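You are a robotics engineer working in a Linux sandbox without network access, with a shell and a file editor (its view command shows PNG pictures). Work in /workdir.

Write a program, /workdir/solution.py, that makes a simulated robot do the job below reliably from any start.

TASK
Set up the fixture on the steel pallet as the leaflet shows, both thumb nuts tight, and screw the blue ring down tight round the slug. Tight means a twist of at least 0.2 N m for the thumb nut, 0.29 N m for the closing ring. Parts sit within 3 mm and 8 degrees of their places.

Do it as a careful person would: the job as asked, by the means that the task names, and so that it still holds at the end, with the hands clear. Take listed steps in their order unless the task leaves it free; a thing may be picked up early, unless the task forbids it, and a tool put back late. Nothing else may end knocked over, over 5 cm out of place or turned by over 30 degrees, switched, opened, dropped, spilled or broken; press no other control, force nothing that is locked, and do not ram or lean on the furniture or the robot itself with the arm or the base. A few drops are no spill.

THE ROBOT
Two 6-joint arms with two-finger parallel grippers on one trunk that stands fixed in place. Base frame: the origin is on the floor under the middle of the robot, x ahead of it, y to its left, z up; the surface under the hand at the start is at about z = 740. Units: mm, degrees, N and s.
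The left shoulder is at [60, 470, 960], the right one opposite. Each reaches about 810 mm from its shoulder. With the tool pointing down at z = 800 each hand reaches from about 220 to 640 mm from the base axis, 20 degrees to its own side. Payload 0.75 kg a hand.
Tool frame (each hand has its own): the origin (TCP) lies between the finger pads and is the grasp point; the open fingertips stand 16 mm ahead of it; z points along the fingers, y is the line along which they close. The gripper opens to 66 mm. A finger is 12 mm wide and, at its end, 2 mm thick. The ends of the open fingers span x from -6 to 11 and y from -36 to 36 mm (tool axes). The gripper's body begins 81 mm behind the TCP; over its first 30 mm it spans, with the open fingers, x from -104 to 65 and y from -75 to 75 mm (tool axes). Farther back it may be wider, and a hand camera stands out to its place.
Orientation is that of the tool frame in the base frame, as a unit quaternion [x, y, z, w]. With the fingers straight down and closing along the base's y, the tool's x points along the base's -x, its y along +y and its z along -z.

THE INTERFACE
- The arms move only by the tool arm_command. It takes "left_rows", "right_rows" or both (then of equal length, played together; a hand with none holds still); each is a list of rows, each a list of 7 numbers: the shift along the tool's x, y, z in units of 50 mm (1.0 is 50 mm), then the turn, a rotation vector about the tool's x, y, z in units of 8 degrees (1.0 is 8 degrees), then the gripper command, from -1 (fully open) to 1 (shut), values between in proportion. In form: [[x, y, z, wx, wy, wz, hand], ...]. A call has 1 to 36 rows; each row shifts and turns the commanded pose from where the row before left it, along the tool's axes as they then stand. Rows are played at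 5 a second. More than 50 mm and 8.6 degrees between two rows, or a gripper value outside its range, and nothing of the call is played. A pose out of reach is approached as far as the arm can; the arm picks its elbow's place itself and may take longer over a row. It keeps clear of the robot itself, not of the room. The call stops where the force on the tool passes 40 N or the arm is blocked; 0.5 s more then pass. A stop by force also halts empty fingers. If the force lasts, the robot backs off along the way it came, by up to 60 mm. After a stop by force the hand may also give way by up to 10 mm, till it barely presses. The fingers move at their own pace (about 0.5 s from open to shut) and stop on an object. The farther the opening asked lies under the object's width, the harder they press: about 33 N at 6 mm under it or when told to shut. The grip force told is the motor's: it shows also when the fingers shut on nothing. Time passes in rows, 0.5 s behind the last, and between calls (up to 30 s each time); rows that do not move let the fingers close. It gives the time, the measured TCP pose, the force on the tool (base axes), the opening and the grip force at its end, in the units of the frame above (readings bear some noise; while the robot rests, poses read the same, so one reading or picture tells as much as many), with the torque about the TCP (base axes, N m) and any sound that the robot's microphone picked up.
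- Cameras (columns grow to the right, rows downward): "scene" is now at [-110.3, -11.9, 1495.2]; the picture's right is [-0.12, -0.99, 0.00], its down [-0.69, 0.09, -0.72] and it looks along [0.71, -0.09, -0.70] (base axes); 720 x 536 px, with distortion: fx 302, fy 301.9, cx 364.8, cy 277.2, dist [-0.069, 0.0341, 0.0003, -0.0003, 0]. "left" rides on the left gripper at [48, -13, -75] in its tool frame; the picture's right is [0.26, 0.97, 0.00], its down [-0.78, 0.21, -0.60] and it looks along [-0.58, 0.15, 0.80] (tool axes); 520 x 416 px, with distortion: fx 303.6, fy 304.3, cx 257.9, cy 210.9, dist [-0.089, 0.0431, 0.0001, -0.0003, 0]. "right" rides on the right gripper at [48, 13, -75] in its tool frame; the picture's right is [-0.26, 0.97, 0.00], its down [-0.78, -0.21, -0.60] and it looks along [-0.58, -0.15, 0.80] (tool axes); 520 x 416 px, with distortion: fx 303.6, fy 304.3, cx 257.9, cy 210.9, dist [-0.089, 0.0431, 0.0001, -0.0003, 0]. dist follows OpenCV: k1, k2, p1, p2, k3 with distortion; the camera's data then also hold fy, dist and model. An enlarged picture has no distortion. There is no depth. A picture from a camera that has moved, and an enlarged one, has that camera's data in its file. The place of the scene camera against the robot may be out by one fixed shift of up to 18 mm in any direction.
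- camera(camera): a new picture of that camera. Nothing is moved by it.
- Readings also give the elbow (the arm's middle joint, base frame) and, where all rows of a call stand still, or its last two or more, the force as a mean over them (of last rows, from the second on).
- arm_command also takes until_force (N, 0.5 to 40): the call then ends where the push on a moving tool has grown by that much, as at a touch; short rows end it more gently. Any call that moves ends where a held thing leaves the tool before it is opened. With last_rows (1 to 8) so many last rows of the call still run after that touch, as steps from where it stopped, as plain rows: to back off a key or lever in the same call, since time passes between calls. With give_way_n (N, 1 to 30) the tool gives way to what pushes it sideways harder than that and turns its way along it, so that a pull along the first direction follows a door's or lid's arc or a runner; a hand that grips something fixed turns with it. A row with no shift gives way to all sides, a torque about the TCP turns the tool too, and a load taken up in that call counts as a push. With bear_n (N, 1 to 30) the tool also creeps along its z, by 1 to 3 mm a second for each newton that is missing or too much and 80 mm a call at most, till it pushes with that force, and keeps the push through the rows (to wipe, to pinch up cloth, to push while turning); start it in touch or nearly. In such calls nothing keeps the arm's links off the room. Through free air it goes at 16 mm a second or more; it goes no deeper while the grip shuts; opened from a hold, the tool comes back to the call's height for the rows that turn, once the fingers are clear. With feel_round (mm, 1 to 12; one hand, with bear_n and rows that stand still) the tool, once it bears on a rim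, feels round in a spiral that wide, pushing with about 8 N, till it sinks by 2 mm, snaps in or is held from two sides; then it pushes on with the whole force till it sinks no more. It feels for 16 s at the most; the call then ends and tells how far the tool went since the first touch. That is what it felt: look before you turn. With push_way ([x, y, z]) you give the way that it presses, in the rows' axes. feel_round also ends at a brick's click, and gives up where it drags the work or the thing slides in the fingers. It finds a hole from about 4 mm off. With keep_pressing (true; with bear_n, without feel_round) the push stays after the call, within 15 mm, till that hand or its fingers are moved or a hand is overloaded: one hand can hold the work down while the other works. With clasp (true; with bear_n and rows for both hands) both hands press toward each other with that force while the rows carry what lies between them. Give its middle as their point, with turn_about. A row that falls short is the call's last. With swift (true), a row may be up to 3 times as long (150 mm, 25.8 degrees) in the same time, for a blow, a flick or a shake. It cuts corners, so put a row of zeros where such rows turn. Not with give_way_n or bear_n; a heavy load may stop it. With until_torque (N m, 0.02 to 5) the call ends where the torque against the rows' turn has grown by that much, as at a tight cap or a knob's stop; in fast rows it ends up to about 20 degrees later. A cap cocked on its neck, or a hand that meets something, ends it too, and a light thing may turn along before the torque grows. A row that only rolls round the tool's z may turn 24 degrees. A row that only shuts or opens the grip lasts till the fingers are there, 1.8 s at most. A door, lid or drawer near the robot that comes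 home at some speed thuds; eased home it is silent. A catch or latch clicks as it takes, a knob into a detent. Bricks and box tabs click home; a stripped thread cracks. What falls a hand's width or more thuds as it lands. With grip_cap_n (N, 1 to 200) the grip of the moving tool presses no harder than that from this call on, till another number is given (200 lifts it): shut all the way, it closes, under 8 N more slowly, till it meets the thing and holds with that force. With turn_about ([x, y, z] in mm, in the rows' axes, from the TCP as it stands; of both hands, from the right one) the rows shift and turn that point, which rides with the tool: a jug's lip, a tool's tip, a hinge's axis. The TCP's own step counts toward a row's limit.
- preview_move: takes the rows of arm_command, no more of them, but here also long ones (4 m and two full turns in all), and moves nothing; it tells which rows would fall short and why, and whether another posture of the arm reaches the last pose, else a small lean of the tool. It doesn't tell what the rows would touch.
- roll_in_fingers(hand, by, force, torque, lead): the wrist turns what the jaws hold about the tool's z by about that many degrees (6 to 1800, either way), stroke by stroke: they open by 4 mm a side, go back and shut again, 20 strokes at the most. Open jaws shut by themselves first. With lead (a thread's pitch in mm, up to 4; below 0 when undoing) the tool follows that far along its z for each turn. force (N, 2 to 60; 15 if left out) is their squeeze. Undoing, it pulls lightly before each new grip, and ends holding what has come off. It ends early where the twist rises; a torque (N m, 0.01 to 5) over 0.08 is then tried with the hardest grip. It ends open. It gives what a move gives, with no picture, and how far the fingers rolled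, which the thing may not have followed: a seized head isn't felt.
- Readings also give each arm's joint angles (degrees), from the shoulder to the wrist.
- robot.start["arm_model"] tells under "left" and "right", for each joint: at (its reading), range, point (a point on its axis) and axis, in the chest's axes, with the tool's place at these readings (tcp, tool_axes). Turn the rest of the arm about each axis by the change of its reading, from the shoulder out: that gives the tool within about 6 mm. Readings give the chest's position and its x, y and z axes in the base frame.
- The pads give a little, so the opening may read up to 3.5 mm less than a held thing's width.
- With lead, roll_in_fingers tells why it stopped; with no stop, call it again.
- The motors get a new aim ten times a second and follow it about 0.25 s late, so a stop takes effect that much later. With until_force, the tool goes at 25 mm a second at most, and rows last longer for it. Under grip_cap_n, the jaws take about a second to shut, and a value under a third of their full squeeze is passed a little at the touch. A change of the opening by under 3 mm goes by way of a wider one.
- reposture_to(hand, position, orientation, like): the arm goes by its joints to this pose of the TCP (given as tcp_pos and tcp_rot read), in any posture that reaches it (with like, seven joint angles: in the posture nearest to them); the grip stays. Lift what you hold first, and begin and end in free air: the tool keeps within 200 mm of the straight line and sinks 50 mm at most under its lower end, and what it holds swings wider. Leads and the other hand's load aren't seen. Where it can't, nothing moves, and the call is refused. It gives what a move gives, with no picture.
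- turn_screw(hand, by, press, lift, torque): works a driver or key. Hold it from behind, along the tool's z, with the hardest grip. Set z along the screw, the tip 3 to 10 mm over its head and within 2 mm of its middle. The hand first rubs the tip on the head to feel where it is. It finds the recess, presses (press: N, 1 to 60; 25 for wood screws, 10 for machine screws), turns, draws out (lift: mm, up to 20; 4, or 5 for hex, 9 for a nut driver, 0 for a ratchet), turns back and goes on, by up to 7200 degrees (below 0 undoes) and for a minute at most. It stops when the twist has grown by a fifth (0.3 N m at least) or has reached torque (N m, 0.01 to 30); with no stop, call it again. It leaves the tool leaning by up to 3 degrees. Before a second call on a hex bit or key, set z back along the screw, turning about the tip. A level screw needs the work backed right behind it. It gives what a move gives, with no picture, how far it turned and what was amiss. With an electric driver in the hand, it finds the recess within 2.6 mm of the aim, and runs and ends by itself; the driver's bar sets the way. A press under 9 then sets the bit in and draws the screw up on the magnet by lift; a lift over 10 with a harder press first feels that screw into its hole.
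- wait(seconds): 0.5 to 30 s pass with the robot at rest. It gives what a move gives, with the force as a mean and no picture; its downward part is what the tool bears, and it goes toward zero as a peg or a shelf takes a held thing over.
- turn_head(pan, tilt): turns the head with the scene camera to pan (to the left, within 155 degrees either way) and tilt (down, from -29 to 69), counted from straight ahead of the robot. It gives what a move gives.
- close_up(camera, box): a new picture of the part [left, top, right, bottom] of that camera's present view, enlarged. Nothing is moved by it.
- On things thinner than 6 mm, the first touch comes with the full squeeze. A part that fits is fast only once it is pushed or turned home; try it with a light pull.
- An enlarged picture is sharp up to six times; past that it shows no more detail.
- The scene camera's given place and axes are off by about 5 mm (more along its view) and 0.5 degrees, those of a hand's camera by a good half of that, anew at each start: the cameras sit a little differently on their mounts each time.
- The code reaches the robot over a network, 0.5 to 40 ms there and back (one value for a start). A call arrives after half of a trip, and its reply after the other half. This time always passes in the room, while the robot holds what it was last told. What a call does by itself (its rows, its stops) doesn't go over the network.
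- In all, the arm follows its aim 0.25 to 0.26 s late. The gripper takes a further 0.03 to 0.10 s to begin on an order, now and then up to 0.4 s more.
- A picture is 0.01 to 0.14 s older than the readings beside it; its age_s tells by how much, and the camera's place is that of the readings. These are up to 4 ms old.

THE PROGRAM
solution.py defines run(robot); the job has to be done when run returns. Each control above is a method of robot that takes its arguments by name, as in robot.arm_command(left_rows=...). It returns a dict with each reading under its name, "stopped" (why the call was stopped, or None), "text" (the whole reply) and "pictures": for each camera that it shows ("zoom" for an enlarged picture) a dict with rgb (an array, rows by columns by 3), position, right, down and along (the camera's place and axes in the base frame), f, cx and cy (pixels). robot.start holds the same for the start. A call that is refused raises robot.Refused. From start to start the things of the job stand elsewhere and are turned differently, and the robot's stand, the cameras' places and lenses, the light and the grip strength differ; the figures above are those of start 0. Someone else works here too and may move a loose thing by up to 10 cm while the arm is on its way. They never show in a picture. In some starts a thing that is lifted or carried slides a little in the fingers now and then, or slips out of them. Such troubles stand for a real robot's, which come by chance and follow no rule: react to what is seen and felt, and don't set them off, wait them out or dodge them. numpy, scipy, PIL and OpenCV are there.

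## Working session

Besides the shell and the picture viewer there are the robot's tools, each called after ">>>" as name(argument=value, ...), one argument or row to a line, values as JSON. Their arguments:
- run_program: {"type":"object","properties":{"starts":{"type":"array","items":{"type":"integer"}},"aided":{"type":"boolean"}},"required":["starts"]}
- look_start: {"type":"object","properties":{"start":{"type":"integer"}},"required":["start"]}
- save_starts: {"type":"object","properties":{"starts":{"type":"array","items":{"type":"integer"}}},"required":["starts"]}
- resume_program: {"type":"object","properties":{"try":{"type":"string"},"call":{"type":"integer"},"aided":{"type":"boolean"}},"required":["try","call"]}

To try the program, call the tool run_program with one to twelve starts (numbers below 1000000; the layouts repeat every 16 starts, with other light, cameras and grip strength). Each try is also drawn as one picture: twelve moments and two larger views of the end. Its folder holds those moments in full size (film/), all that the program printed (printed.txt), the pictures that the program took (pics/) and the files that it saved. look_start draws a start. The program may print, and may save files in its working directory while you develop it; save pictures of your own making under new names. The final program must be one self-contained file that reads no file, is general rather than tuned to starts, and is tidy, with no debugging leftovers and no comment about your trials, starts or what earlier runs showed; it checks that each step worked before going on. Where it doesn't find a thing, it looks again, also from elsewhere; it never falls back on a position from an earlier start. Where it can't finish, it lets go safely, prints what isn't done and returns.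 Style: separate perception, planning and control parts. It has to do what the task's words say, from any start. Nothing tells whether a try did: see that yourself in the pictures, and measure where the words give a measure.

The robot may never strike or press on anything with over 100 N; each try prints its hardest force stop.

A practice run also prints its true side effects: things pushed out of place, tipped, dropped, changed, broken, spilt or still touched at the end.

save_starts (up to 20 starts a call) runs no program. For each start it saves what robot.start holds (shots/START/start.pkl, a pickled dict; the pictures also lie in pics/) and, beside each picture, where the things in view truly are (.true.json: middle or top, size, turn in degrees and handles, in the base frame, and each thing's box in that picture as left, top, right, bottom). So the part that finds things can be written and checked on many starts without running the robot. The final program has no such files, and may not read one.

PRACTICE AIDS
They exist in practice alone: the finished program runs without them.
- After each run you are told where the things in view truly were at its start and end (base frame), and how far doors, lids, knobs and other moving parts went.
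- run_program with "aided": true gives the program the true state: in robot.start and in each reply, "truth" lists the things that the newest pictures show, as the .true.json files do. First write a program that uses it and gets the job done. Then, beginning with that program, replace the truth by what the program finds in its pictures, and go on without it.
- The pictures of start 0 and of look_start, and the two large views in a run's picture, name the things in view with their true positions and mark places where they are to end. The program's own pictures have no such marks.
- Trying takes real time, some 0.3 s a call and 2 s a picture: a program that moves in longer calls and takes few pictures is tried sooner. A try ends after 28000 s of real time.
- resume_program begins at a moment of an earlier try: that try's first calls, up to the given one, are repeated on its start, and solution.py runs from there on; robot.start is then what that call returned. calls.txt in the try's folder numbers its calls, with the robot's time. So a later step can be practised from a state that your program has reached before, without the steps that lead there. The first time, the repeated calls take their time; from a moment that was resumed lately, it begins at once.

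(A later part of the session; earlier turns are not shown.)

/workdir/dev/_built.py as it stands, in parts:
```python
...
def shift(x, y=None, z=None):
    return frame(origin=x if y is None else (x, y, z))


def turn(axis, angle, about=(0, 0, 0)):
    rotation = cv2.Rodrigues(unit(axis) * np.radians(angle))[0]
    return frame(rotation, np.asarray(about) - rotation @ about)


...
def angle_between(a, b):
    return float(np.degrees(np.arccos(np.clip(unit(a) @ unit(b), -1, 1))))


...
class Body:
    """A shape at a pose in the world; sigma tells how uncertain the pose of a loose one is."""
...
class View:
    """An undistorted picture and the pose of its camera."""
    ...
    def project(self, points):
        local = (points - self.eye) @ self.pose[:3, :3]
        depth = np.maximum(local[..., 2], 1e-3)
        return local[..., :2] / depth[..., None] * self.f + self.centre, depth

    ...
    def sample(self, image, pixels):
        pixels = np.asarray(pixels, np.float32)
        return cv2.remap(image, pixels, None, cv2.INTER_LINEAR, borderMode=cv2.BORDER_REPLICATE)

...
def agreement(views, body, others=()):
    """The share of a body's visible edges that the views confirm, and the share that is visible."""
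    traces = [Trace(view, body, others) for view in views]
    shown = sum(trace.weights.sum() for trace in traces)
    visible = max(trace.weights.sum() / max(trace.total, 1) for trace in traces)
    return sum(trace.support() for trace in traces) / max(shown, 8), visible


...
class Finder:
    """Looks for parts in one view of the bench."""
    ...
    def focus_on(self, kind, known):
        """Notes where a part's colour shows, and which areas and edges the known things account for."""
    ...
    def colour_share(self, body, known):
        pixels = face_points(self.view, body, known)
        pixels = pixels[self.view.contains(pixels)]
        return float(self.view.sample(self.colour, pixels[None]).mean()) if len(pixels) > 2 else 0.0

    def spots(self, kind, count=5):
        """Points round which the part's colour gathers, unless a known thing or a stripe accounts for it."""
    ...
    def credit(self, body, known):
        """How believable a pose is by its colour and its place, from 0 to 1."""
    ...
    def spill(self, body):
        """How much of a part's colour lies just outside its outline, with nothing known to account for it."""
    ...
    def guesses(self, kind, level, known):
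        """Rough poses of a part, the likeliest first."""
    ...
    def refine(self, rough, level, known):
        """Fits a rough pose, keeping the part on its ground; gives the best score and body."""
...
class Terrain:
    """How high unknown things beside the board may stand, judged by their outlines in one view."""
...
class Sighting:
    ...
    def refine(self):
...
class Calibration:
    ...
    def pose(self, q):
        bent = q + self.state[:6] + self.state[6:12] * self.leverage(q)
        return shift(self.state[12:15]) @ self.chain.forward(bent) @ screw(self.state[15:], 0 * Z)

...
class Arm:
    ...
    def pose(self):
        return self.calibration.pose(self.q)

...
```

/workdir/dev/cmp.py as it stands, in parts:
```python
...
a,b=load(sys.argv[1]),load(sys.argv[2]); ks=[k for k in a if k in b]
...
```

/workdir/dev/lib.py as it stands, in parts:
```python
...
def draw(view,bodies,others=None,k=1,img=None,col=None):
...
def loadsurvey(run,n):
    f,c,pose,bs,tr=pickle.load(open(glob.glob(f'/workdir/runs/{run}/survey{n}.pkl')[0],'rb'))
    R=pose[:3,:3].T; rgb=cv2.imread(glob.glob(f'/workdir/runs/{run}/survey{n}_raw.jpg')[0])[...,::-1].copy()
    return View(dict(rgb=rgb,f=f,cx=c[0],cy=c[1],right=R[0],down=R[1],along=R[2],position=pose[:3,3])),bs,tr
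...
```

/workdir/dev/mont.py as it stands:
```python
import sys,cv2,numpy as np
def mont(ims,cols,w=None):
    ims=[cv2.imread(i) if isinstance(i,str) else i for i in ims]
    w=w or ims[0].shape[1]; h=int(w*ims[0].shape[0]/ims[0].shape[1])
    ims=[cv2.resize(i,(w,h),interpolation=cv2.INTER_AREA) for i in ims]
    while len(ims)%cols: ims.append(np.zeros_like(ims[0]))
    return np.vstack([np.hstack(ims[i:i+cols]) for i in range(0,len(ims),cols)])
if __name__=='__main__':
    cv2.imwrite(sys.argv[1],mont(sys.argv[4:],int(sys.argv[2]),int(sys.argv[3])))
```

View /workdir/v/a.png

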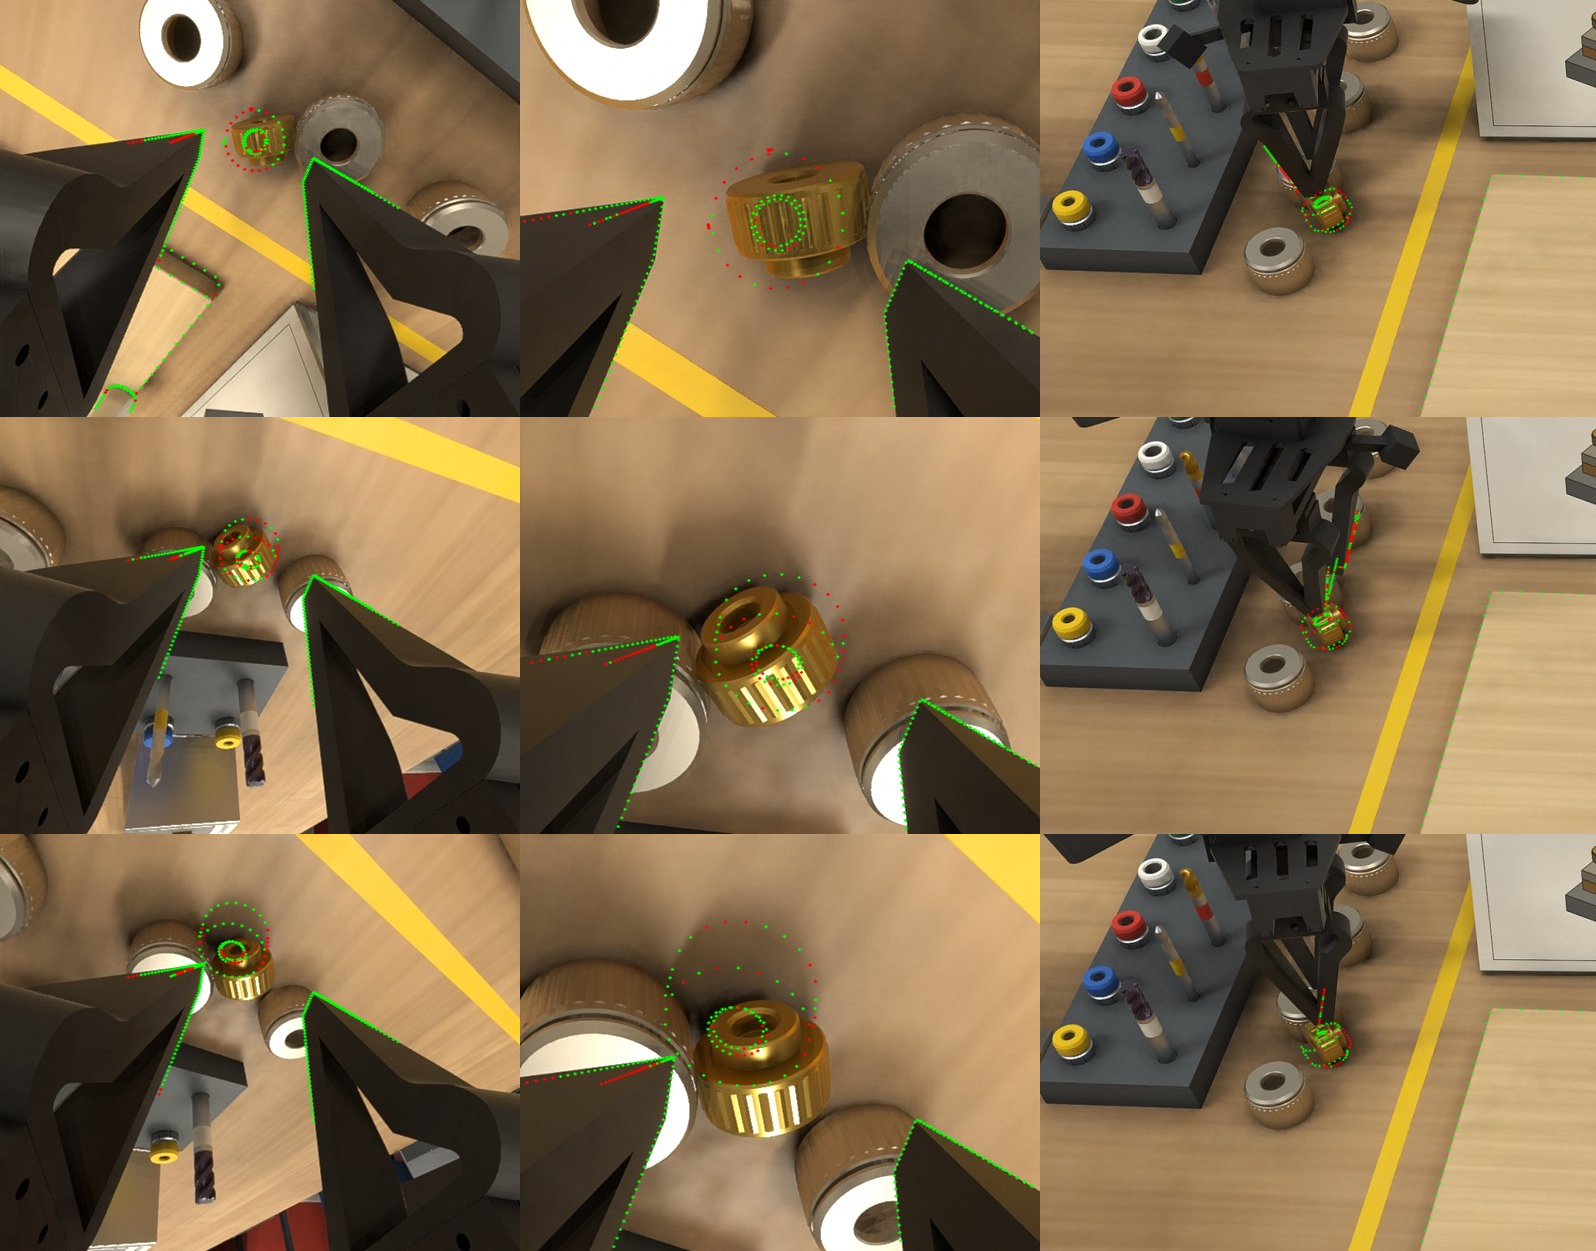

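View /workdir/v/b.png

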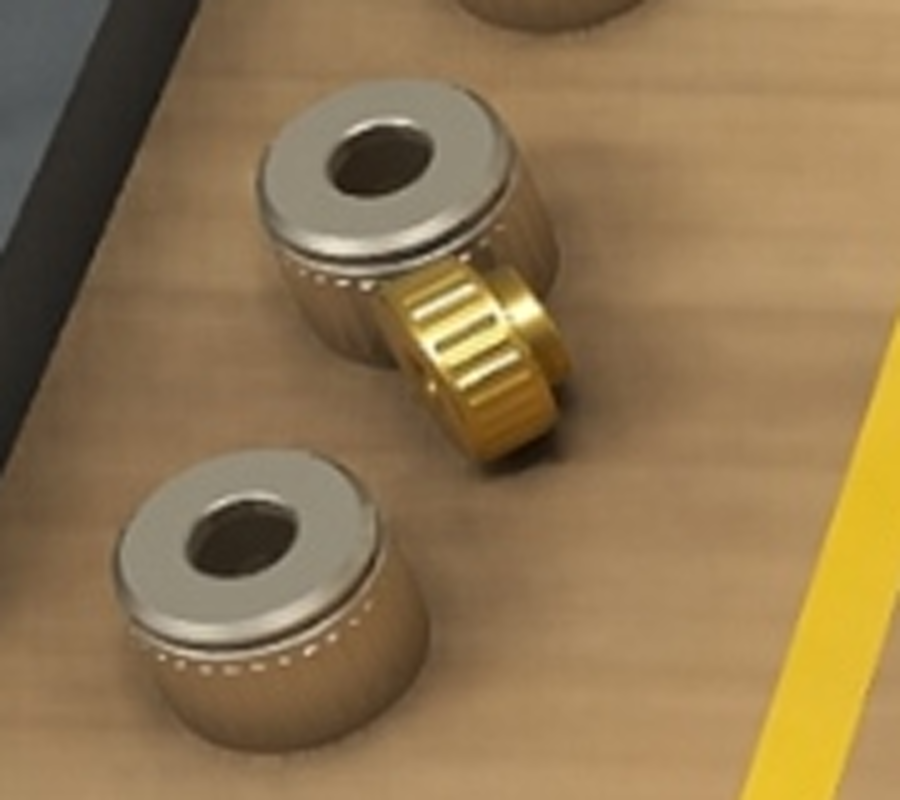

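```bash
cd /workdir/dev; cat > t54.py <<'EOF'
from lib import *
v,bs,tr=loadsurvey('037_start174',2); known=[Body(k,p) for k,p,l in bs]
for b,(k,p,l) in zip(known,bs): b.loose=l
known=[b for b in known if not (b.kind=='nut' and b.loose)]
F=Finder(v,known[1]); F.focus_on('nut',known)
def info(b):
    sh,vis=agreement([v],b,known)
    return f'share {sh:.2f} col {F.colour_share(b,known):.2f} credit {F.credit(b,known):.2f} spill {F.spill(b):.2f} {b.middle} {b.axis} tilt {angle_between(b.axis,Z):.0f}'
print(F.spots('nut'))
for level in range(3):
    G=F.guesses('nut',level,known); R=[F.refine(g,level,known) for g in G]
    for g,(s,b) in zip(G,R): print(level,f'{s:.2f}',info(b),'from',f'{angle_between(g.axis,Z):.0f}')
print([t for t in tr if t['name']=='thumb nut'][-2:])
best=(0,)
for yaw in range(0,360,15):
    b=Body('nut',shift(547.5,415,753)@turn(Z,yaw)@turn(Y,90)@shift(0,0,-8.5))
    s,b=F.refine(b,2,known)
    if s>0.35: print('true',yaw,f'{s:.2f}',info(b))
    best=max(best,(s,b),key=lambda e:e[0])
b=best[1]; c=v.project(b.middle)[0].astype(int); K=6
im=draw(v,[b],known,k=1)
sub=View(dict(rgb=v.rgb[c[1]-60:c[1]+60,c[0]-60:c[0]+60],f=v.f,cx=v.centre[0]-c[0]+60,cy=v.centre[1]-c[1]+60,right=v.pose[:3,0],down=v.pose[:3,1],along=v.pose[:3,2],position=v.eye))
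col=cv2.resize((F.colour[c[1]-60:c[1]+60,c[0]-60:c[0]+60]*255).astype(np.uint8),None,fx=K,fy=K)
cv2.imwrite('/workdir/v/a.png',np.hstack([draw(sub,[b],[],k=K),np.dstack([col]*3)]))
EOF
python3 t54.py; cat e13.py; cat t36.py cmp.py
```

```text
[array([521.34, 403.79, 768.  ]), array([520.83, 557.76, 768.  ]), array([617.71, 558.28, 768.  ]), array([654.92, 530.06, 768.  ]), array([582.09, 514.43, 768.  ])]
0 0.22 share 0.35 col 0.47 credit 0.62 spill 0.00 [532.12 568.16 748.5 ] [-0.  0.  1.] tilt 0 from 0
0 0.27 share 0.42 col 0.49 credit 0.63 spill 0.00 [633.45 569.58 748.5 ] [0. 0. 1.] tilt 0 from 0
0 0.30 share 0.45 col 0.54 credit 0.66 spill 0.00 [541.18 418.16 748.5 ] [0. 0. 1.] tilt 0 from 0
0 0.23 share 0.40 col 0.41 credit 0.58 spill 0.04 [539.82 409.02 748.5 ] [ 0. -0.  1.] tilt 0 from 0
0 0.13 share 0.28 col 0.25 credit 0.49 spill 0.01 [680.12 547.36 748.5 ] [0. 0. 1.] tilt 0 from 0
0 0.14 share 0.42 col 0.12 credit 0.41 spill 0.20 [520.6  559.54 748.5 ] [0. 0. 1.] tilt 0 from 0
0 0.12 share 0.35 col 0.04 credit 0.36 spill 0.13 [677.82 562.38 748.5 ] [-0. -0.  1.] tilt 0 from 0
0 0.13 share 0.28 col 0.32 credit 0.53 spill 0.17 [648.61 582.4  748.5 ] [0. 0. 1.] tilt 0 from 0
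0 0.10 share 0.25 col 0.07 credit 0.38 spill 0.00 [594.45 525.62 748.5 ] [-0.  0.  1.] tilt 0 from 0
0 0.11 share 0.37 col 0.02 credit 0.35 spill 0.22 [618.25 550.3  748.5 ] [ 0. -0.  1.] tilt 0 from 0
1 0.25 share 0.39 col 0.64 credit 0.72 spill 0.00 [535.83 568.48 749.28] [ 0.04  0.05 -1.  ] tilt 176 from 180
1 0.28 share 0.47 col 0.55 credit 0.67 spill 0.00 [632.97 569.27 748.77] [-0.02 -0.01 -1.  ] tilt 179 from 180
1 0.39 share 0.63 col 0.58 credit 0.69 spill 0.06 [536.86 416.77 751.67] [0.51 0.47 0.72] tilt 44 from 48
1 0.32 share 0.53 col 0.54 credit 0.66 spill 0.04 [538.58 416.96 750.21] [0.19 0.16 0.97] tilt 14 from 18
1 0.36 share 0.52 col 0.68 credit 0.74 spill 0.00 [533.54 567.25 752.14] [0.52 0.56 0.65] tilt 49 from 48
1 0.30 share 0.44 col 0.69 credit 0.75 spill 0.00 [536.55 566.42 751.64] [0.58 0.29 0.76] tilt 40 from 34
1 0.36 share 0.61 col 0.53 credit 0.66 spill 0.07 [536.62 412.11 751.44] [0.32 0.43 0.84] tilt 33 from 34
1 0.35 share 0.51 col 0.68 credit 0.75 spill 0.00 [532.61 567.82 752.53] [0.77 0.23 0.59] tilt 54 from 48
1 0.29 share 0.46 col 0.59 credit 0.69 spill 0.00 [535.74 573.47 751.04] [-0.06 -0.42  0.91] tilt 25 from 34
1 0.23 share 0.42 col 0.49 credit 0.63 spill 0.00 [642.5  570.59 752.37] [0.01 0.78 0.62] tilt 52 from 48
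1 0.30 share 0.51 col 0.52 credit 0.65 spill 0.03 [535.42 409.67 751.66] [0.61 0.25 0.75] tilt 41 from 48
1 0.26 share 0.42 col 0.59 credit 0.69 spill 0.00 [538.07 571.97 750.98] [-0.28 -0.28  0.92] tilt 23 from 34
2 0.22 share 0.40 col 0.62 credit 0.71 spill 0.00 [530.78 567.33 753.54] [-0.02  0.46 -0.89] tilt 153 from 155
2 0.21 share 0.38 col 0.59 credit 0.69 spill 0.00 [534.19 563.9  753.17] [ 0.42 -0.02 -0.91] tilt 155 from 155
2 0.26 share 0.44 col 0.62 credit 0.71 spill 0.00 [531.01 566.75 752.72] [-0.04  0.37 -0.93] tilt 158 from 155
2 0.17 share 0.32 col 0.60 credit 0.70 spill 0.00 [534.18 564.29 754.27] [ 0.54 -0.14 -0.83] tilt 146 from 155
2 0.22 share 0.43 col 0.54 credit 0.66 spill 0.00 [629.11 569.74 753.14] [ 0.07  0.41 -0.91] tilt 155 from 155
2 0.22 share 0.43 col 0.52 credit 0.65 spill 0.00 [632.36 565.37 753.76] [ 0.48 -0.1  -0.87] tilt 151 from 155
2 0.20 share 0.36 col 0.66 credit 0.73 spill 0.00 [534.07 570.26 750.29] [-0.02  0.14 -0.99] tilt 172 from 155
2 0.26 share 0.45 col 0.62 credit 0.71 spill 0.00 [530.52 566.72 752.76] [-0.07  0.37 -0.93] tilt 158 from 155
2 0.30 share 0.54 col 0.55 credit 0.67 spill 0.00 [633.52 568.6  750.17] [ 0.13 -0.01 -0.99] tilt 172 from 155
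2 0.23 share 0.45 col 0.52 credit 0.65 spill 0.00 [632.42 565.57 753.69] [ 0.47 -0.08 -0.88] tilt 151 from 155
2 0.24 share 0.45 col 0.54 credit 0.66 spill 0.00 [628.64 569.68 753.28] [ 0.03  0.43 -0.9 ] tilt 154 from 155
2 0.25 share 0.47 col 0.53 credit 0.65 spill 0.00 [630.91 571.09 752.06] [ 0.01  0.31 -0.95] tilt 162 from 155
[{'name': 'thumb nut', 'centre': [534.0, 414.0, 753.0], 'size': [26.0, 26.0, 17.0], 'yaw': 43.0, 'tilt': 90, 'foot_top_z': [735.0, 771.0]}, {'name': 'thumb nut', 'centre': [400.0, -12.0, 814.0], 'size': [26.0, 26.0, 17.0], 'yaw': 66.0, 'tilt': 0, 'foot_top_z': [806.0, 823.0]}]

# forced drops, no screwing
TIME_CAP = 1500
_travel = Handler.travel; DROPPED = set(); RND = np.random.default_rng(int(os.getcwd().split('start')[-1]))
def travel(self, arm, goal):
    if arm.load and arm.load.kind not in DROPPED:
        DROPPED.add(arm.load.kind)
        if RND.random() < 0.7:
            path = self.planner.route(arm, goal); k = max(2, int(len(path) * RND.uniform(0.1, 0.75)))
            aims = arm.lead(path[:k + 2])[0]; rows = arm.rows(aims)[:36]
            for r in rows[-2:]: r[6] = 1 - 2 * min(66, arm.width + 14) / 66
            arm.link.call('arm_command', **{arm.side + '_rows': rows}); arm.aim = aims[-1]
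            say('DROP', arm.load.kind, arm.load.middle)
            arm.set_opening(0); self.check(arm)
    return _travel(self, arm, goal)
Handler.travel = travel
Turner.screw_down = lambda self: 1.0
def work(self):
    self.begin()
    for seats in self.groups:
        try: self.complete(seats)
        except Setback as e:
            say('FAILED', e); print('FAILED', e)
            if seats[0].kind not in ('pin', 'nut', 'slug'): raise
            self.clear_hands()
Job.work = work
Job.STEPS_PER_GROUP = 12
import os; os.environ['OPENBLAS_NUM_THREADS']='1'
from lib import *
TN = {'steel pallet':'pallet','dowel pin':'pin','riser plate':'riser','chuck body':'chuck','soft jaw':'jaw','slim aluminium slug':'slug','thumb nut':'nut','closing ring':'ring'}
# regression of the survey on saved surveys: t36.py part nparts pattern..
files=sorted(sum((glob.glob(f'/workdir/runs/{a}*/survey*_raw.jpg') for a in sys.argv[3:]),[]),key=lambda f:(f.split('/')[-2],int(f.split('survey')[-1].split('_')[0])))
todo=[];last=None
for f in files:
    run=f.split('/')[-2]; n=int(f.split('survey')[-1].split('_')[0])
    tr=pickle.load(open(f.replace('_raw.jpg','.pkl'),'rb'))[4]
    key=(run,sorted({(t['name'],tuple(round(x/6) for x in t['centre'])) for t in tr}))
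    if key!=last and tr: todo.append((run,n))
    last=key
for run,n in todo[int(sys.argv[1])::int(sys.argv[2])]:
    v,bs,tr=loadsurvey(run,n); w=World(None); w.bodies=[Body(k,p) for k,p,l in bs if not l and k!='holder']; w.pallet,w.board=w.bodies[:2]
    t0=time.time(); w.survey(v); T=list({(t['name'],tuple(round(x/6) for x in t['centre'])):t for t in tr}.values())
    ps=[t for t in T if t['name']=='steel pallet']
    if not ps: continue
    off=np.array(ps[-1]['centre'])-w.pallet.middle; out=[]
    for b in w.bodies:
        if b.loose:
            ts=[t for t in T if TN[t['name']]==b.kind]
            if not ts: out.append(f'{b.kind}?{b.seen:.2f}'); continue
            t=min(ts,key=lambda t:norm(t['centre']-b.middle-off)); e=b.middle+off-t['centre']; a=angle_between(b.axis,Z); da=min(abs(a-t['tilt']),abs(180-a-t['tilt']))
            if norm(e)>7 or da>12: out.append(f"{b.kind}{b.seen:.2f}{e.round()}t{a:.0f}/{t['tilt']}@{t['centre']}")
    print(run,n,f'{time.time()-t0:.0f}s',*out,*(['missing',w.missing()] if w.missing() else []),flush=True)
import sys
def load(f): return {tuple(l.split()[:2]):(float(l.split()[2][:-1]),' '.join(l.split()[3:])) for l in open(f) if l[0]=='0'}
a,b=load(sys.argv[1]),load(sys.argv[2]); ks=[k for k in a if k in b]
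print(len(ks),'time',sum(a[k][0] for k in ks),sum(b[k][0] for k in ks),'bad',sum(bool(a[k][1]) for k in ks),sum(bool(b[k][1]) for k in ks))
for k in ks:
    if a[k][1] or b[k][1]: print(*k,'|',a[k][1][:110],'=>',b[k][1][:130])
```

View /workdir/v/a.png

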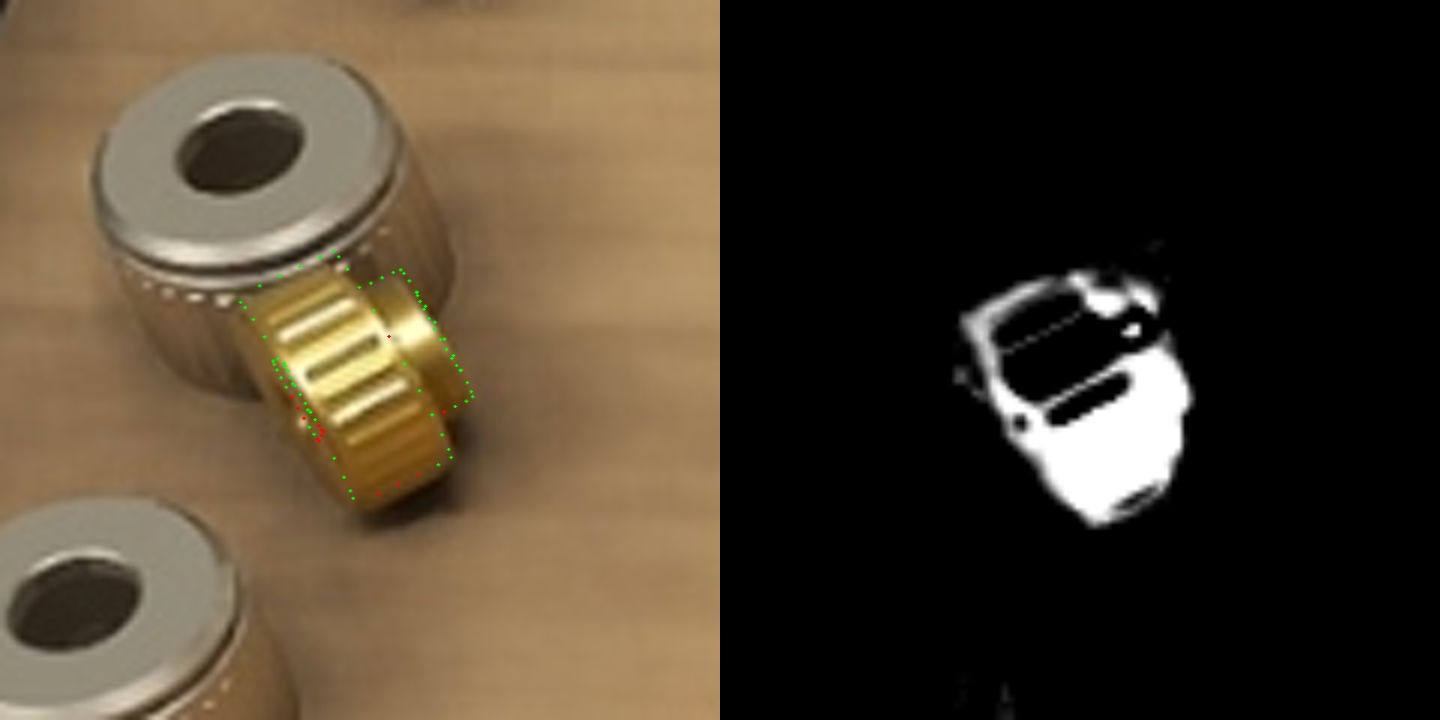

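```bash
cd /workdir/dev; cat > t55.py <<'EOF'
# terrain pictures: t55.py RUN:n ..
from lib import *
ims=[]
for a in sys.argv[1:]:
    run,n=a.split(':'); v,bs,tr=loadsurvey(run,int(n)); known=[Body(k,p) for k,p,l in bs]
    F=Finder(v,known[1]); T=Terrain(F,known)
    # top view of the picture at z=764, with terrain overlay
    K=4; xy=T.corner+T.CELL/K*np.stack(np.meshgrid(np.arange(192*K),np.arange(192*K),indexing='ij'),-1)
    px=v.project(np.dstack([xy,np.full(xy.shape[:2],764.)]))[0]
    top=v.sample(v.rgb,px)[...,::-1].copy(); H=cv2.resize(T.heights-BENCH_Z,None,fx=K,fy=K,interpolation=cv2.INTER_NEAREST)
    for lv,c in ((5,(0,255,0)),(22,(0,255,255)),(50,(0,0,255))):
        cv2.drawContours(top,cv2.findContours((H>lv).astype(np.uint8),cv2.RETR_LIST,cv2.CHAIN_APPROX_NONE)[0],-1,c,1)
    ims.append(top[::-1,::-1][90:520,:])
cv2.imwrite('/workdir/v/a.png',np.vstack([np.hstack(ims[i:i+2]) for i in range(0,len(ims),2)]))
EOF
python3 t55.py 037_start174:2 037_start160:1 037_start164:1 037_start168:1 037_start170:1 037_start172:1
```

```text
(no output)
```

View /workdir/v/a.png

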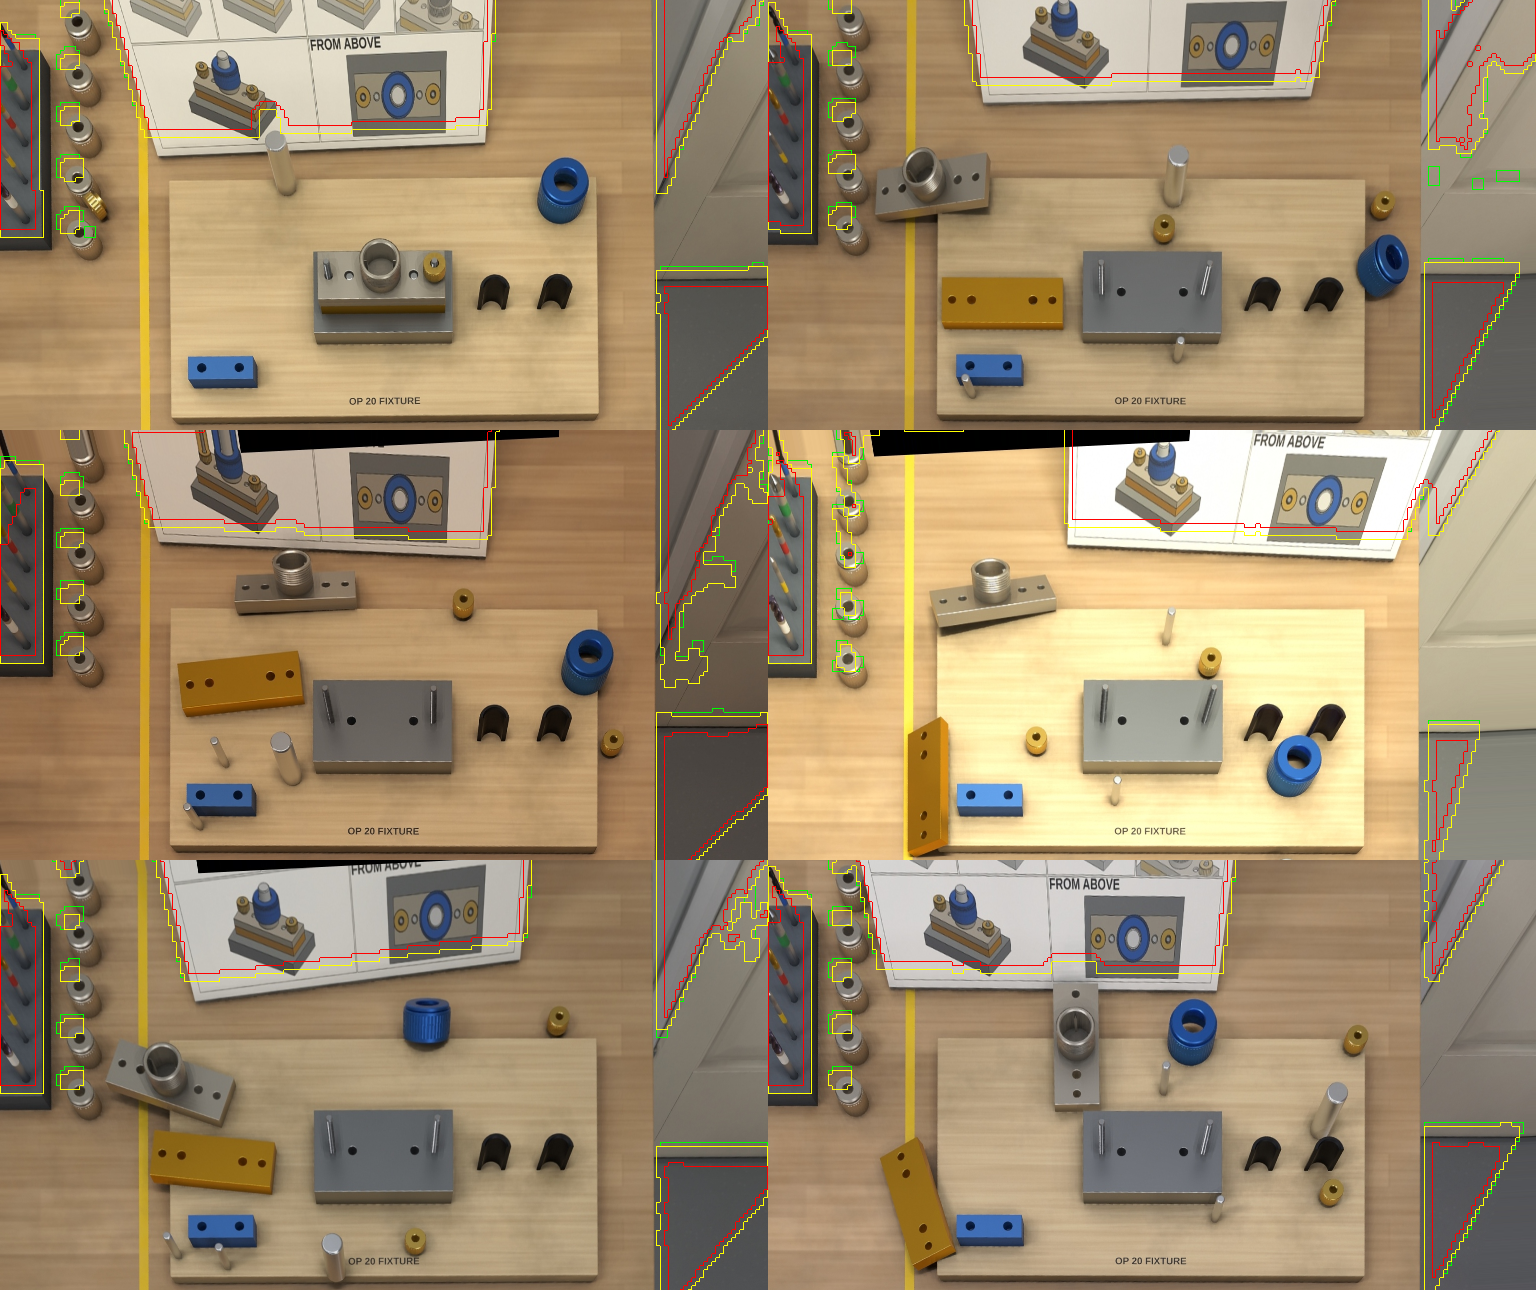

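```bash
cd /workdir/dev; cat t34.py; cat t21.py; cat /tmp/plan_after.txt | tail -20 | cut -c1-200; ls /tmp/*.txt /tmp/*.pkl | tr '\n' ' '
```

```text
import os; os.environ['OPENBLAS_NUM_THREADS']='1'
from t21 import *
import mujoco
def geoms(kind):
    cyl=lambda r,a,b,x=0: f'<geom type="cylinder" size="{r/1e3} {(b-a)/2e3}" pos="{x/1e3} 0 {(a+b)/2e3}"/>'
    box=lambda l,w,a,b: f'<geom type="box" size="{l/2e3} {w/2e3} {(b-a)/2e3}" pos="0 0 {(a+b)/2e3}"/>'
    if kind=='jaw':
        return ''.join(f'<geom type="box" size="0.0025 0.0030 0.019" pos="{.0155*np.cos(a)} {.0155*np.sin(a)} 0.019" euler="0 0 {np.degrees(a)}"/>' for a in np.radians(np.linspace(18,162,8)))
    return dict(pallet=box(170,100,0,22)+cyl(4,22,69,62)+cyl(4,22,69,-62),board=box(539,299,-18,0),holder=box(80,28,0,20),riser=box(150,56,0,14),chuck=box(150,56,0,12)+cyl(23,12,36),
      nut=cyl(13,5.5,17)+cyl(8,0,5.5),ring=cyl(29,0,26)+cyl(26,26,30),pin=cyl(5,0,40),slug=cyl(12.5,0,58))[kind]
def drop(w,part,pose,vel,rnd):
    def at(p): q=Rotation.from_matrix(p[:3,:3]).as_quat(); return f'pos="{p[0,3]/1e3} {p[1,3]/1e3} {p[2,3]/1e3}" quat="{q[3]} {q[0]} {q[1]} {q[2]}"'
    xml='<mujoco><option timestep="0.001" cone="elliptic"/><default><geom density="2700" condim="6" friction="0.5 0.003 0.0002" solref="0.004 1"/></default><worldbody><geom type="box" size="0.35 0.7 0.02" pos="0.565 0 0.72"/><geom type="plane" size="3 3 1"/>'
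    xml+=''.join(f'<body {at(b.pose)}>{geoms(b.kind)}</body>' for b in w.bodies if b is not part)+f'<body {at(pose)}><freejoint/>{geoms(part.kind)}</body></worldbody></mujoco>'
    m=mujoco.MjModel.from_xml_string(xml); d=mujoco.MjData(m); d.qvel[:3]=vel/1e3; d.qvel[3:]=rnd.normal(0,1.0,3)
    mujoco.mj_step(m,d,3000)
    q=d.qpos; return frame(Rotation.from_quat([*q[4:7],q[3]]).as_matrix(),q[:3]*1e3)
if __name__=='__main__':
  kinds=sys.argv[1].split(','); N=int(sys.argv[2])
  for s in map(int,sys.argv[3:]):
    job=mk(s); w=job.world; P=job.handler.planner; rnd=np.random.default_rng(s)
    for seats in job.groups:
        for it in range(8):
            empty=[x for x in seats if not x.part]
            if not empty: break
            plan,part=min(((P.transfer(p,empty),p) for p in job.loose(seats[0].kind)),key=lambda e:e[0].cost)
            if part.kind in kinds and not plan.slides:
                arm=plan.arm; part.pose=plan.start; arm.q=arm.calibration.solve(shift(20*Z*(part.kind in PLATES))@plan.start@plan.grasp.pose); arm.load=part; arm.hold=inverse(plan.grasp.pose); arm.opening=0
                arm.link.reading[arm.side+'_gripper_width']=plan.grasp.width
                path=P.route(arm,shift(Z*(plan.seat.hover if plan.seat else 18))@plan.end@plan.grasp.pose); arm.load=None
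                poses=[arm.calibration.pose(q)@arm.hold for q in [arm.q]+path]
                for n in range(N):
                    k=min(len(poses)-1,int(rnd.uniform(1,16))); t0=time.time()
                    part.pose=drop(w,part,poses[k],(poses[k]-poses[k-1])[:3,3]*5*(k<len(poses)-1),rnd); pose=part.pose
                    p=P.transfer(part,empty) if part.middle[2]>700 else Transfer(np.inf)
                    print(s,part.kind,f'k{k}/{len(poses)} h{poses[k][2,3]-758:.0f}',part.middle.round(),f'tilt {angle_between(part.axis,Z):.0f}','->','NONE' if p.arm is None else f'{p.cost:.1f}'+' slide'*p.slides+' pinch'*(p.grasp.width in (14,36) and part.kind in PLATES),f'{time.time()-t0:.0f}s',flush=True)
                    if p.arm is None: pickle.dump((s,[(b.kind,b.pose,b.loose) for b in w.bodies],w.bodies.index(part)),open(f'/tmp/none_{part.kind}_{s}_{it}_{n}.pkl','wb'))
            part.pose=plan.end if plan.seat else settled(part,plan.end)
            if plan.seat is not None: plan.seat.part=part; part.loose=False
from lib import *
class Fake:
    def __init__(s,st): s.start=st
def mk(s):
    st=pickle.load(open(f'/workdir/shots/{s}/start.pkl','rb'))
    job=Job(Fake(st)); w=job.world
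    pose,bs=pickle.load(open(f'/tmp/world{s}.pkl','rb')); w.bodies=[Body(k,p) for k,p in bs]; w.pallet,w.board=w.bodies[:2]
    v=stitch(survey_views(s),1500); v.pose=pose
    for b in w.bodies:
        if b.kind in w.KIT: w.put(b,1.5)
    w.terrain=Terrain(Finder(v,w.board),w.bodies); job.groups=make_seats(w.pallet)
    return job
if __name__=='__main__':
  for s in map(int,sys.argv[1:]):
    job=mk(s); w=job.world; P=job.handler.planner; out=[]; t0=time.time()
    for seats in job.groups:
        for it in range(8):
            empty=[x for x in seats if not x.part]
            if not empty: break
            plan,part=min(((P.transfer(p,empty),p) for p in job.loose(seats[0].kind)),key=lambda e:e[0].cost)
            if plan.arm is None: out.append(f'{part.kind}:NONE{part.middle.round()}'); [setattr(x,'part',1) for x in empty]; break
            ln=lambda p: angle_between((p@plan.grasp.pose)[:3,2],-Z)
            out.append(f'{part.kind}:{plan.arm.side[0]}{plan.cost:.1f}({ln(plan.start):.0f},{ln(plan.end):.0f})'+('>' if plan.seat is None else ''))
            part.pose=plan.end if plan.seat else settled(part,plan.end)
            if plan.end[2,2]<.999: out[-1]+=f't{angle_between(plan.end[:3,2],Z):.0f}'
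            if plan.seat is not None:
                x=plan.seat; x.part=part; part.loose=False
                if x.twist:
                    a,g,ps=P.strokes(part); out.append(f'[{a.side[0]}{g.lean}/{len(ps)*5}]' if a else '[NOSTROKE]')
    print(s,f'{time.time()-t0:.0f}s',' '.join(out),flush=True)
0 4s pin:r0.0(0,0) pin:l0.6(10,10) riser:l2.1(20,20) chuck:l1.7(14,27) nut:r0.2(0,0) [r0/305] nut:r0.7(5,5) [l0/305] jaw:r0.4(0,0) jaw:r0.8(0,0) slug:r0.9(15,15) ring:r0.5(25,0) [r0/305]
1 7s pin:r0.2(5,5) pin:r0.9(20,20) riser:l1.9(15,15) chuck:l1.2(27,27) nut:r0.1(0,0) [r0/305] nut:r2.0(27,27) [l0/305] jaw:r1.8(15,15) jaw:r2.0(20,20) slug:r9.5(1,0)>t90 slug:r4.4(42,48) ring:r0.5(15,
2 17s pin:r0.1(0,0) pin:r0.3(10,10) riser:l3.3(27,27) chuck:l2.2(27,27) nut:r0.2(1,0) [r0/305] nut:r9.6(29,42)>t20 nut:r1.0(15,15) [l-5/135] jaw:r0.7(5,5) jaw:r1.0(5,5) slug:r9.9(8,0)>t90 slug:r4.4(42
3 6s pin:l0.0(0,0) pin:r1.2(27,27) riser:l0.8(13,0) chuck:l0.3(10,10) nut:r0.1(0,0) [l0/305] nut:r2.2(27,27) [l0/305] jaw:r2.6(27,27) jaw:r3.1(20,20) slug:l0.1(0,0) ring:l0.0(0,0) [l0/305]
4 13s pin:l0.1(0,0) pin:l0.4(10,10) riser:l0.6(0,0) chuck:l6.3(36,25)>t30 chuck:l0.1(5,5) nut:r0.9(10,10) [r-10/135] nut:r4.4(35,35) [l0/310] jaw:r2.8(0,0)> jaw:l0.6(0,0) jaw:r3.0(0,0)> jaw:l0.7(5,5) 
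5 8s pin:l0.0(0,0) pin:l0.7(15,15) riser:l0.6(0,0) chuck:l0.0(0,0) nut:l1.2(17,15) [l0/305] nut:r1.4(20,20) [l0/310] jaw:l2.8(20,20) jaw:r3.0(10,10)> jaw:l0.4(0,0) slug:r2.3(0,0)> slug:l0.1(0,0) ring:
6 4s pin:r0.1(5,5) pin:r0.8(15,15) riser:l1.5(15,15) chuck:l1.3(27,27) nut:r0.1(0,0) [r0/310] nut:r0.3(5,5) [l0/305] jaw:r0.4(0,0) jaw:r0.8(0,0) slug:r0.3(5,5) ring:r3.1(19,42) [r0/310]
7 4s pin:l0.2(5,5) pin:l1.8(20,20) riser:l1.6(6,15) chuck:l0.6(15,15) nut:r0.1(0,0) [r0/305] nut:r0.6(5,5) [l0/305] jaw:r0.4(0,0) jaw:r0.8(0,0) slug:r0.1(0,0) ring:r1.9(12,27) [r0/305]
8 15s pin:r0.0(0,0) pin:r0.6(15,15) riser:l7.6(31,5)> riser:r1.7(0,0) chuck:l6.9(37,40)>t15 chuck:r0.0(0,0) nut:r0.1(0,0) [r0/305] nut:l1.2(20,20) [r0/305] jaw:r0.4(0,0) jaw:r0.8(0,0) slug:r9.3(15,15)
9 3s pin:l0.2(5,5) pin:l0.9(20,20) riser:l1.3(15,15) chuck:l0.9(20,20) nut:l0.1(0,0) [l0/305] nut:r0.1(0,0) [r0/305] jaw:r1.9(20,20) jaw:r2.1(20,20) slug:r1.0(15,15) ring:r0.8(20,20) [l-10/125]
10 6s pin:l0.3(10,10) pin:l1.5(20,20) riser:l1.9(15,15) chuck:l0.8(15,15) nut:r0.2(0,0) [r0/305] nut:r2.1(27,27) [l0/305] jaw:r2.1(20,20) jaw:r2.4(20,20) slug:r1.2(15,15) ring:r9.5(43,45)>t30 ring:r0.
11 7s pin:l0.0(0,0) pin:l0.2(5,5) riser:l0.6(0,0) chuck:l0.1(0,0) nut:l1.0(5,5) [l0/310] nut:r2.4(0,0)> nut:l0.1(0,0) [l0/305] jaw:l0.5(0,0) jaw:r2.7(0,0)> jaw:l0.4(0,0) slug:l0.1(0,0) ring:l1.5(27,27
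12 5s pin:r0.0(0,0) pin:r0.3(10,10) riser:l2.2(28,20) chuck:l3.5(35,35) nut:r0.1(0,0) [r0/305] nut:r0.5(5,5) [l0/310] jaw:r0.4(0,0) jaw:r0.8(0,0) slug:r0.1(0,0) ring:r0.5(15,15) [r0/305]
13 21s pin:l0.0(0,0) pin:l0.0(0,0) riser:l0.5(0,0) chuck:l0.1(0,0) nut:r1.2(20,20) [l0/305] nut:l19.4(24,15)>t90 nut:l4.0(48,42) [l0/305] jaw:r2.7(27,27) jaw:r2.8(0,0)> jaw:l0.5(0,0) slug:r1.2(20,20) 
14 20s pin:l0.0(0,0) pin:l0.1(0,0) riser:l0.4(0,0) chuck:l3.2(35,35) nut:r0.1(0,0) [l0/305] nut:r15.7(41,48)>t90 nut:l6.0(50,42) [l0/310] jaw:r2.4(20,20) jaw:r2.8(20,20) slug:l0.3(0,0) ring:r0.6(15,15
15 6s pin:l0.2(5,5) pin:l0.8(20,20) riser:l1.3(0,0)> riser:l1.3(10,10) chuck:l0.4(10,10) nut:r0.1(0,0) [r0/310] nut:r2.1(27,27) [l0/305] jaw:r1.8(15,15) jaw:r2.0(15,15) slug:r0.9(15,15) ring:l2.8(35,3
/tmp/a.txt /tmp/a1.txt /tmp/a2.txt /tmp/b.txt /tmp/cal0.pkl /tmp/cal1.pkl /tmp/cal10.pkl /tmp/cal11.pkl /tmp/cal12.pkl /tmp/cal13.pkl /tmp/cal14.pkl /tmp/cal15.pkl /tmp/cal2.pkl /tmp/cal3.pkl /tmp/cal4.pkl /tmp/cal5.pkl /tmp/cal6.pkl /tmp/cal7.pkl /tmp/cal8.pkl /tmp/cal9.pkl /tmp/d1.txt /tmp/d2.txt /tmp/g1.txt /tmp/g2.txt /tmp/j.txt /tmp/log.txt /tmp/n.txt /tmp/none_chuck_11_0_0.pkl /tmp/none_chuck_13_0_0.pkl /tmp/none_chuck_14_0_0.pkl /tmp/none_chuck_15_0_1.pkl /tmp/none_chuck_5_0_0.pkl /tmp/none_chuck_6_0_2.pkl /tmp/none_chuck_8_1_0.pkl /tmp/none_chuck_8_1_3.pkl /tmp/none_chuck_8_1_4.pkl /tmp/none_chuck_9_0_3.pkl /tmp/none_riser_12_0_2.pkl /tmp/none_riser_14_0_0.pkl /tmp/none_riser_15_1_3.pkl /tmp/none_riser_2_0_1.pkl /tmp/none_riser_4_0_3.pkl /tmp/none_riser_9_0_0.pkl /tmp/none_riser_9_0_1.pkl /tmp/o0.pkl /tmp/o1.pkl /tmp/p1.txt /tmp/p1b.txt /tmp/p2.txt /tmp/p2b.txt /tmp/pa.txt /tmp/pb.txt /tmp/plan_after.txt /tmp/plan_before.txt /tmp/probe.pkl /tmp/r0.txt /tmp/r0a.txt /tmp/r0b.txt /tmp/r1.txt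 /tmp/r1a.txt /tmp/r1b.txt /tmp/r2.txt /tmp/r2a.txt /tmp/r2b.txt /tmp/r3.txt /tmp/r3a.txt /tmp/r3b.txt /tmp/s1.txt /tmp/s2.txt /tmp/t43_after.txt /tmp/t43_before.txt /tmp/truejaw.pkl /tmp/world0.pkl /tmp/world1.pkl /tmp/world10.pkl /tmp/world11.pkl /tmp/world12.pkl /tmp/world13.pkl /tmp/world14.pkl /tmp/world15.pkl /tmp/world2.pkl /tmp/world3.pkl /tmp/world4.pkl /tmp/world5.pkl /tmp/world6.pkl /tmp/world7.pkl /tmp/world8.pkl /tmp/world9.pkl 
```

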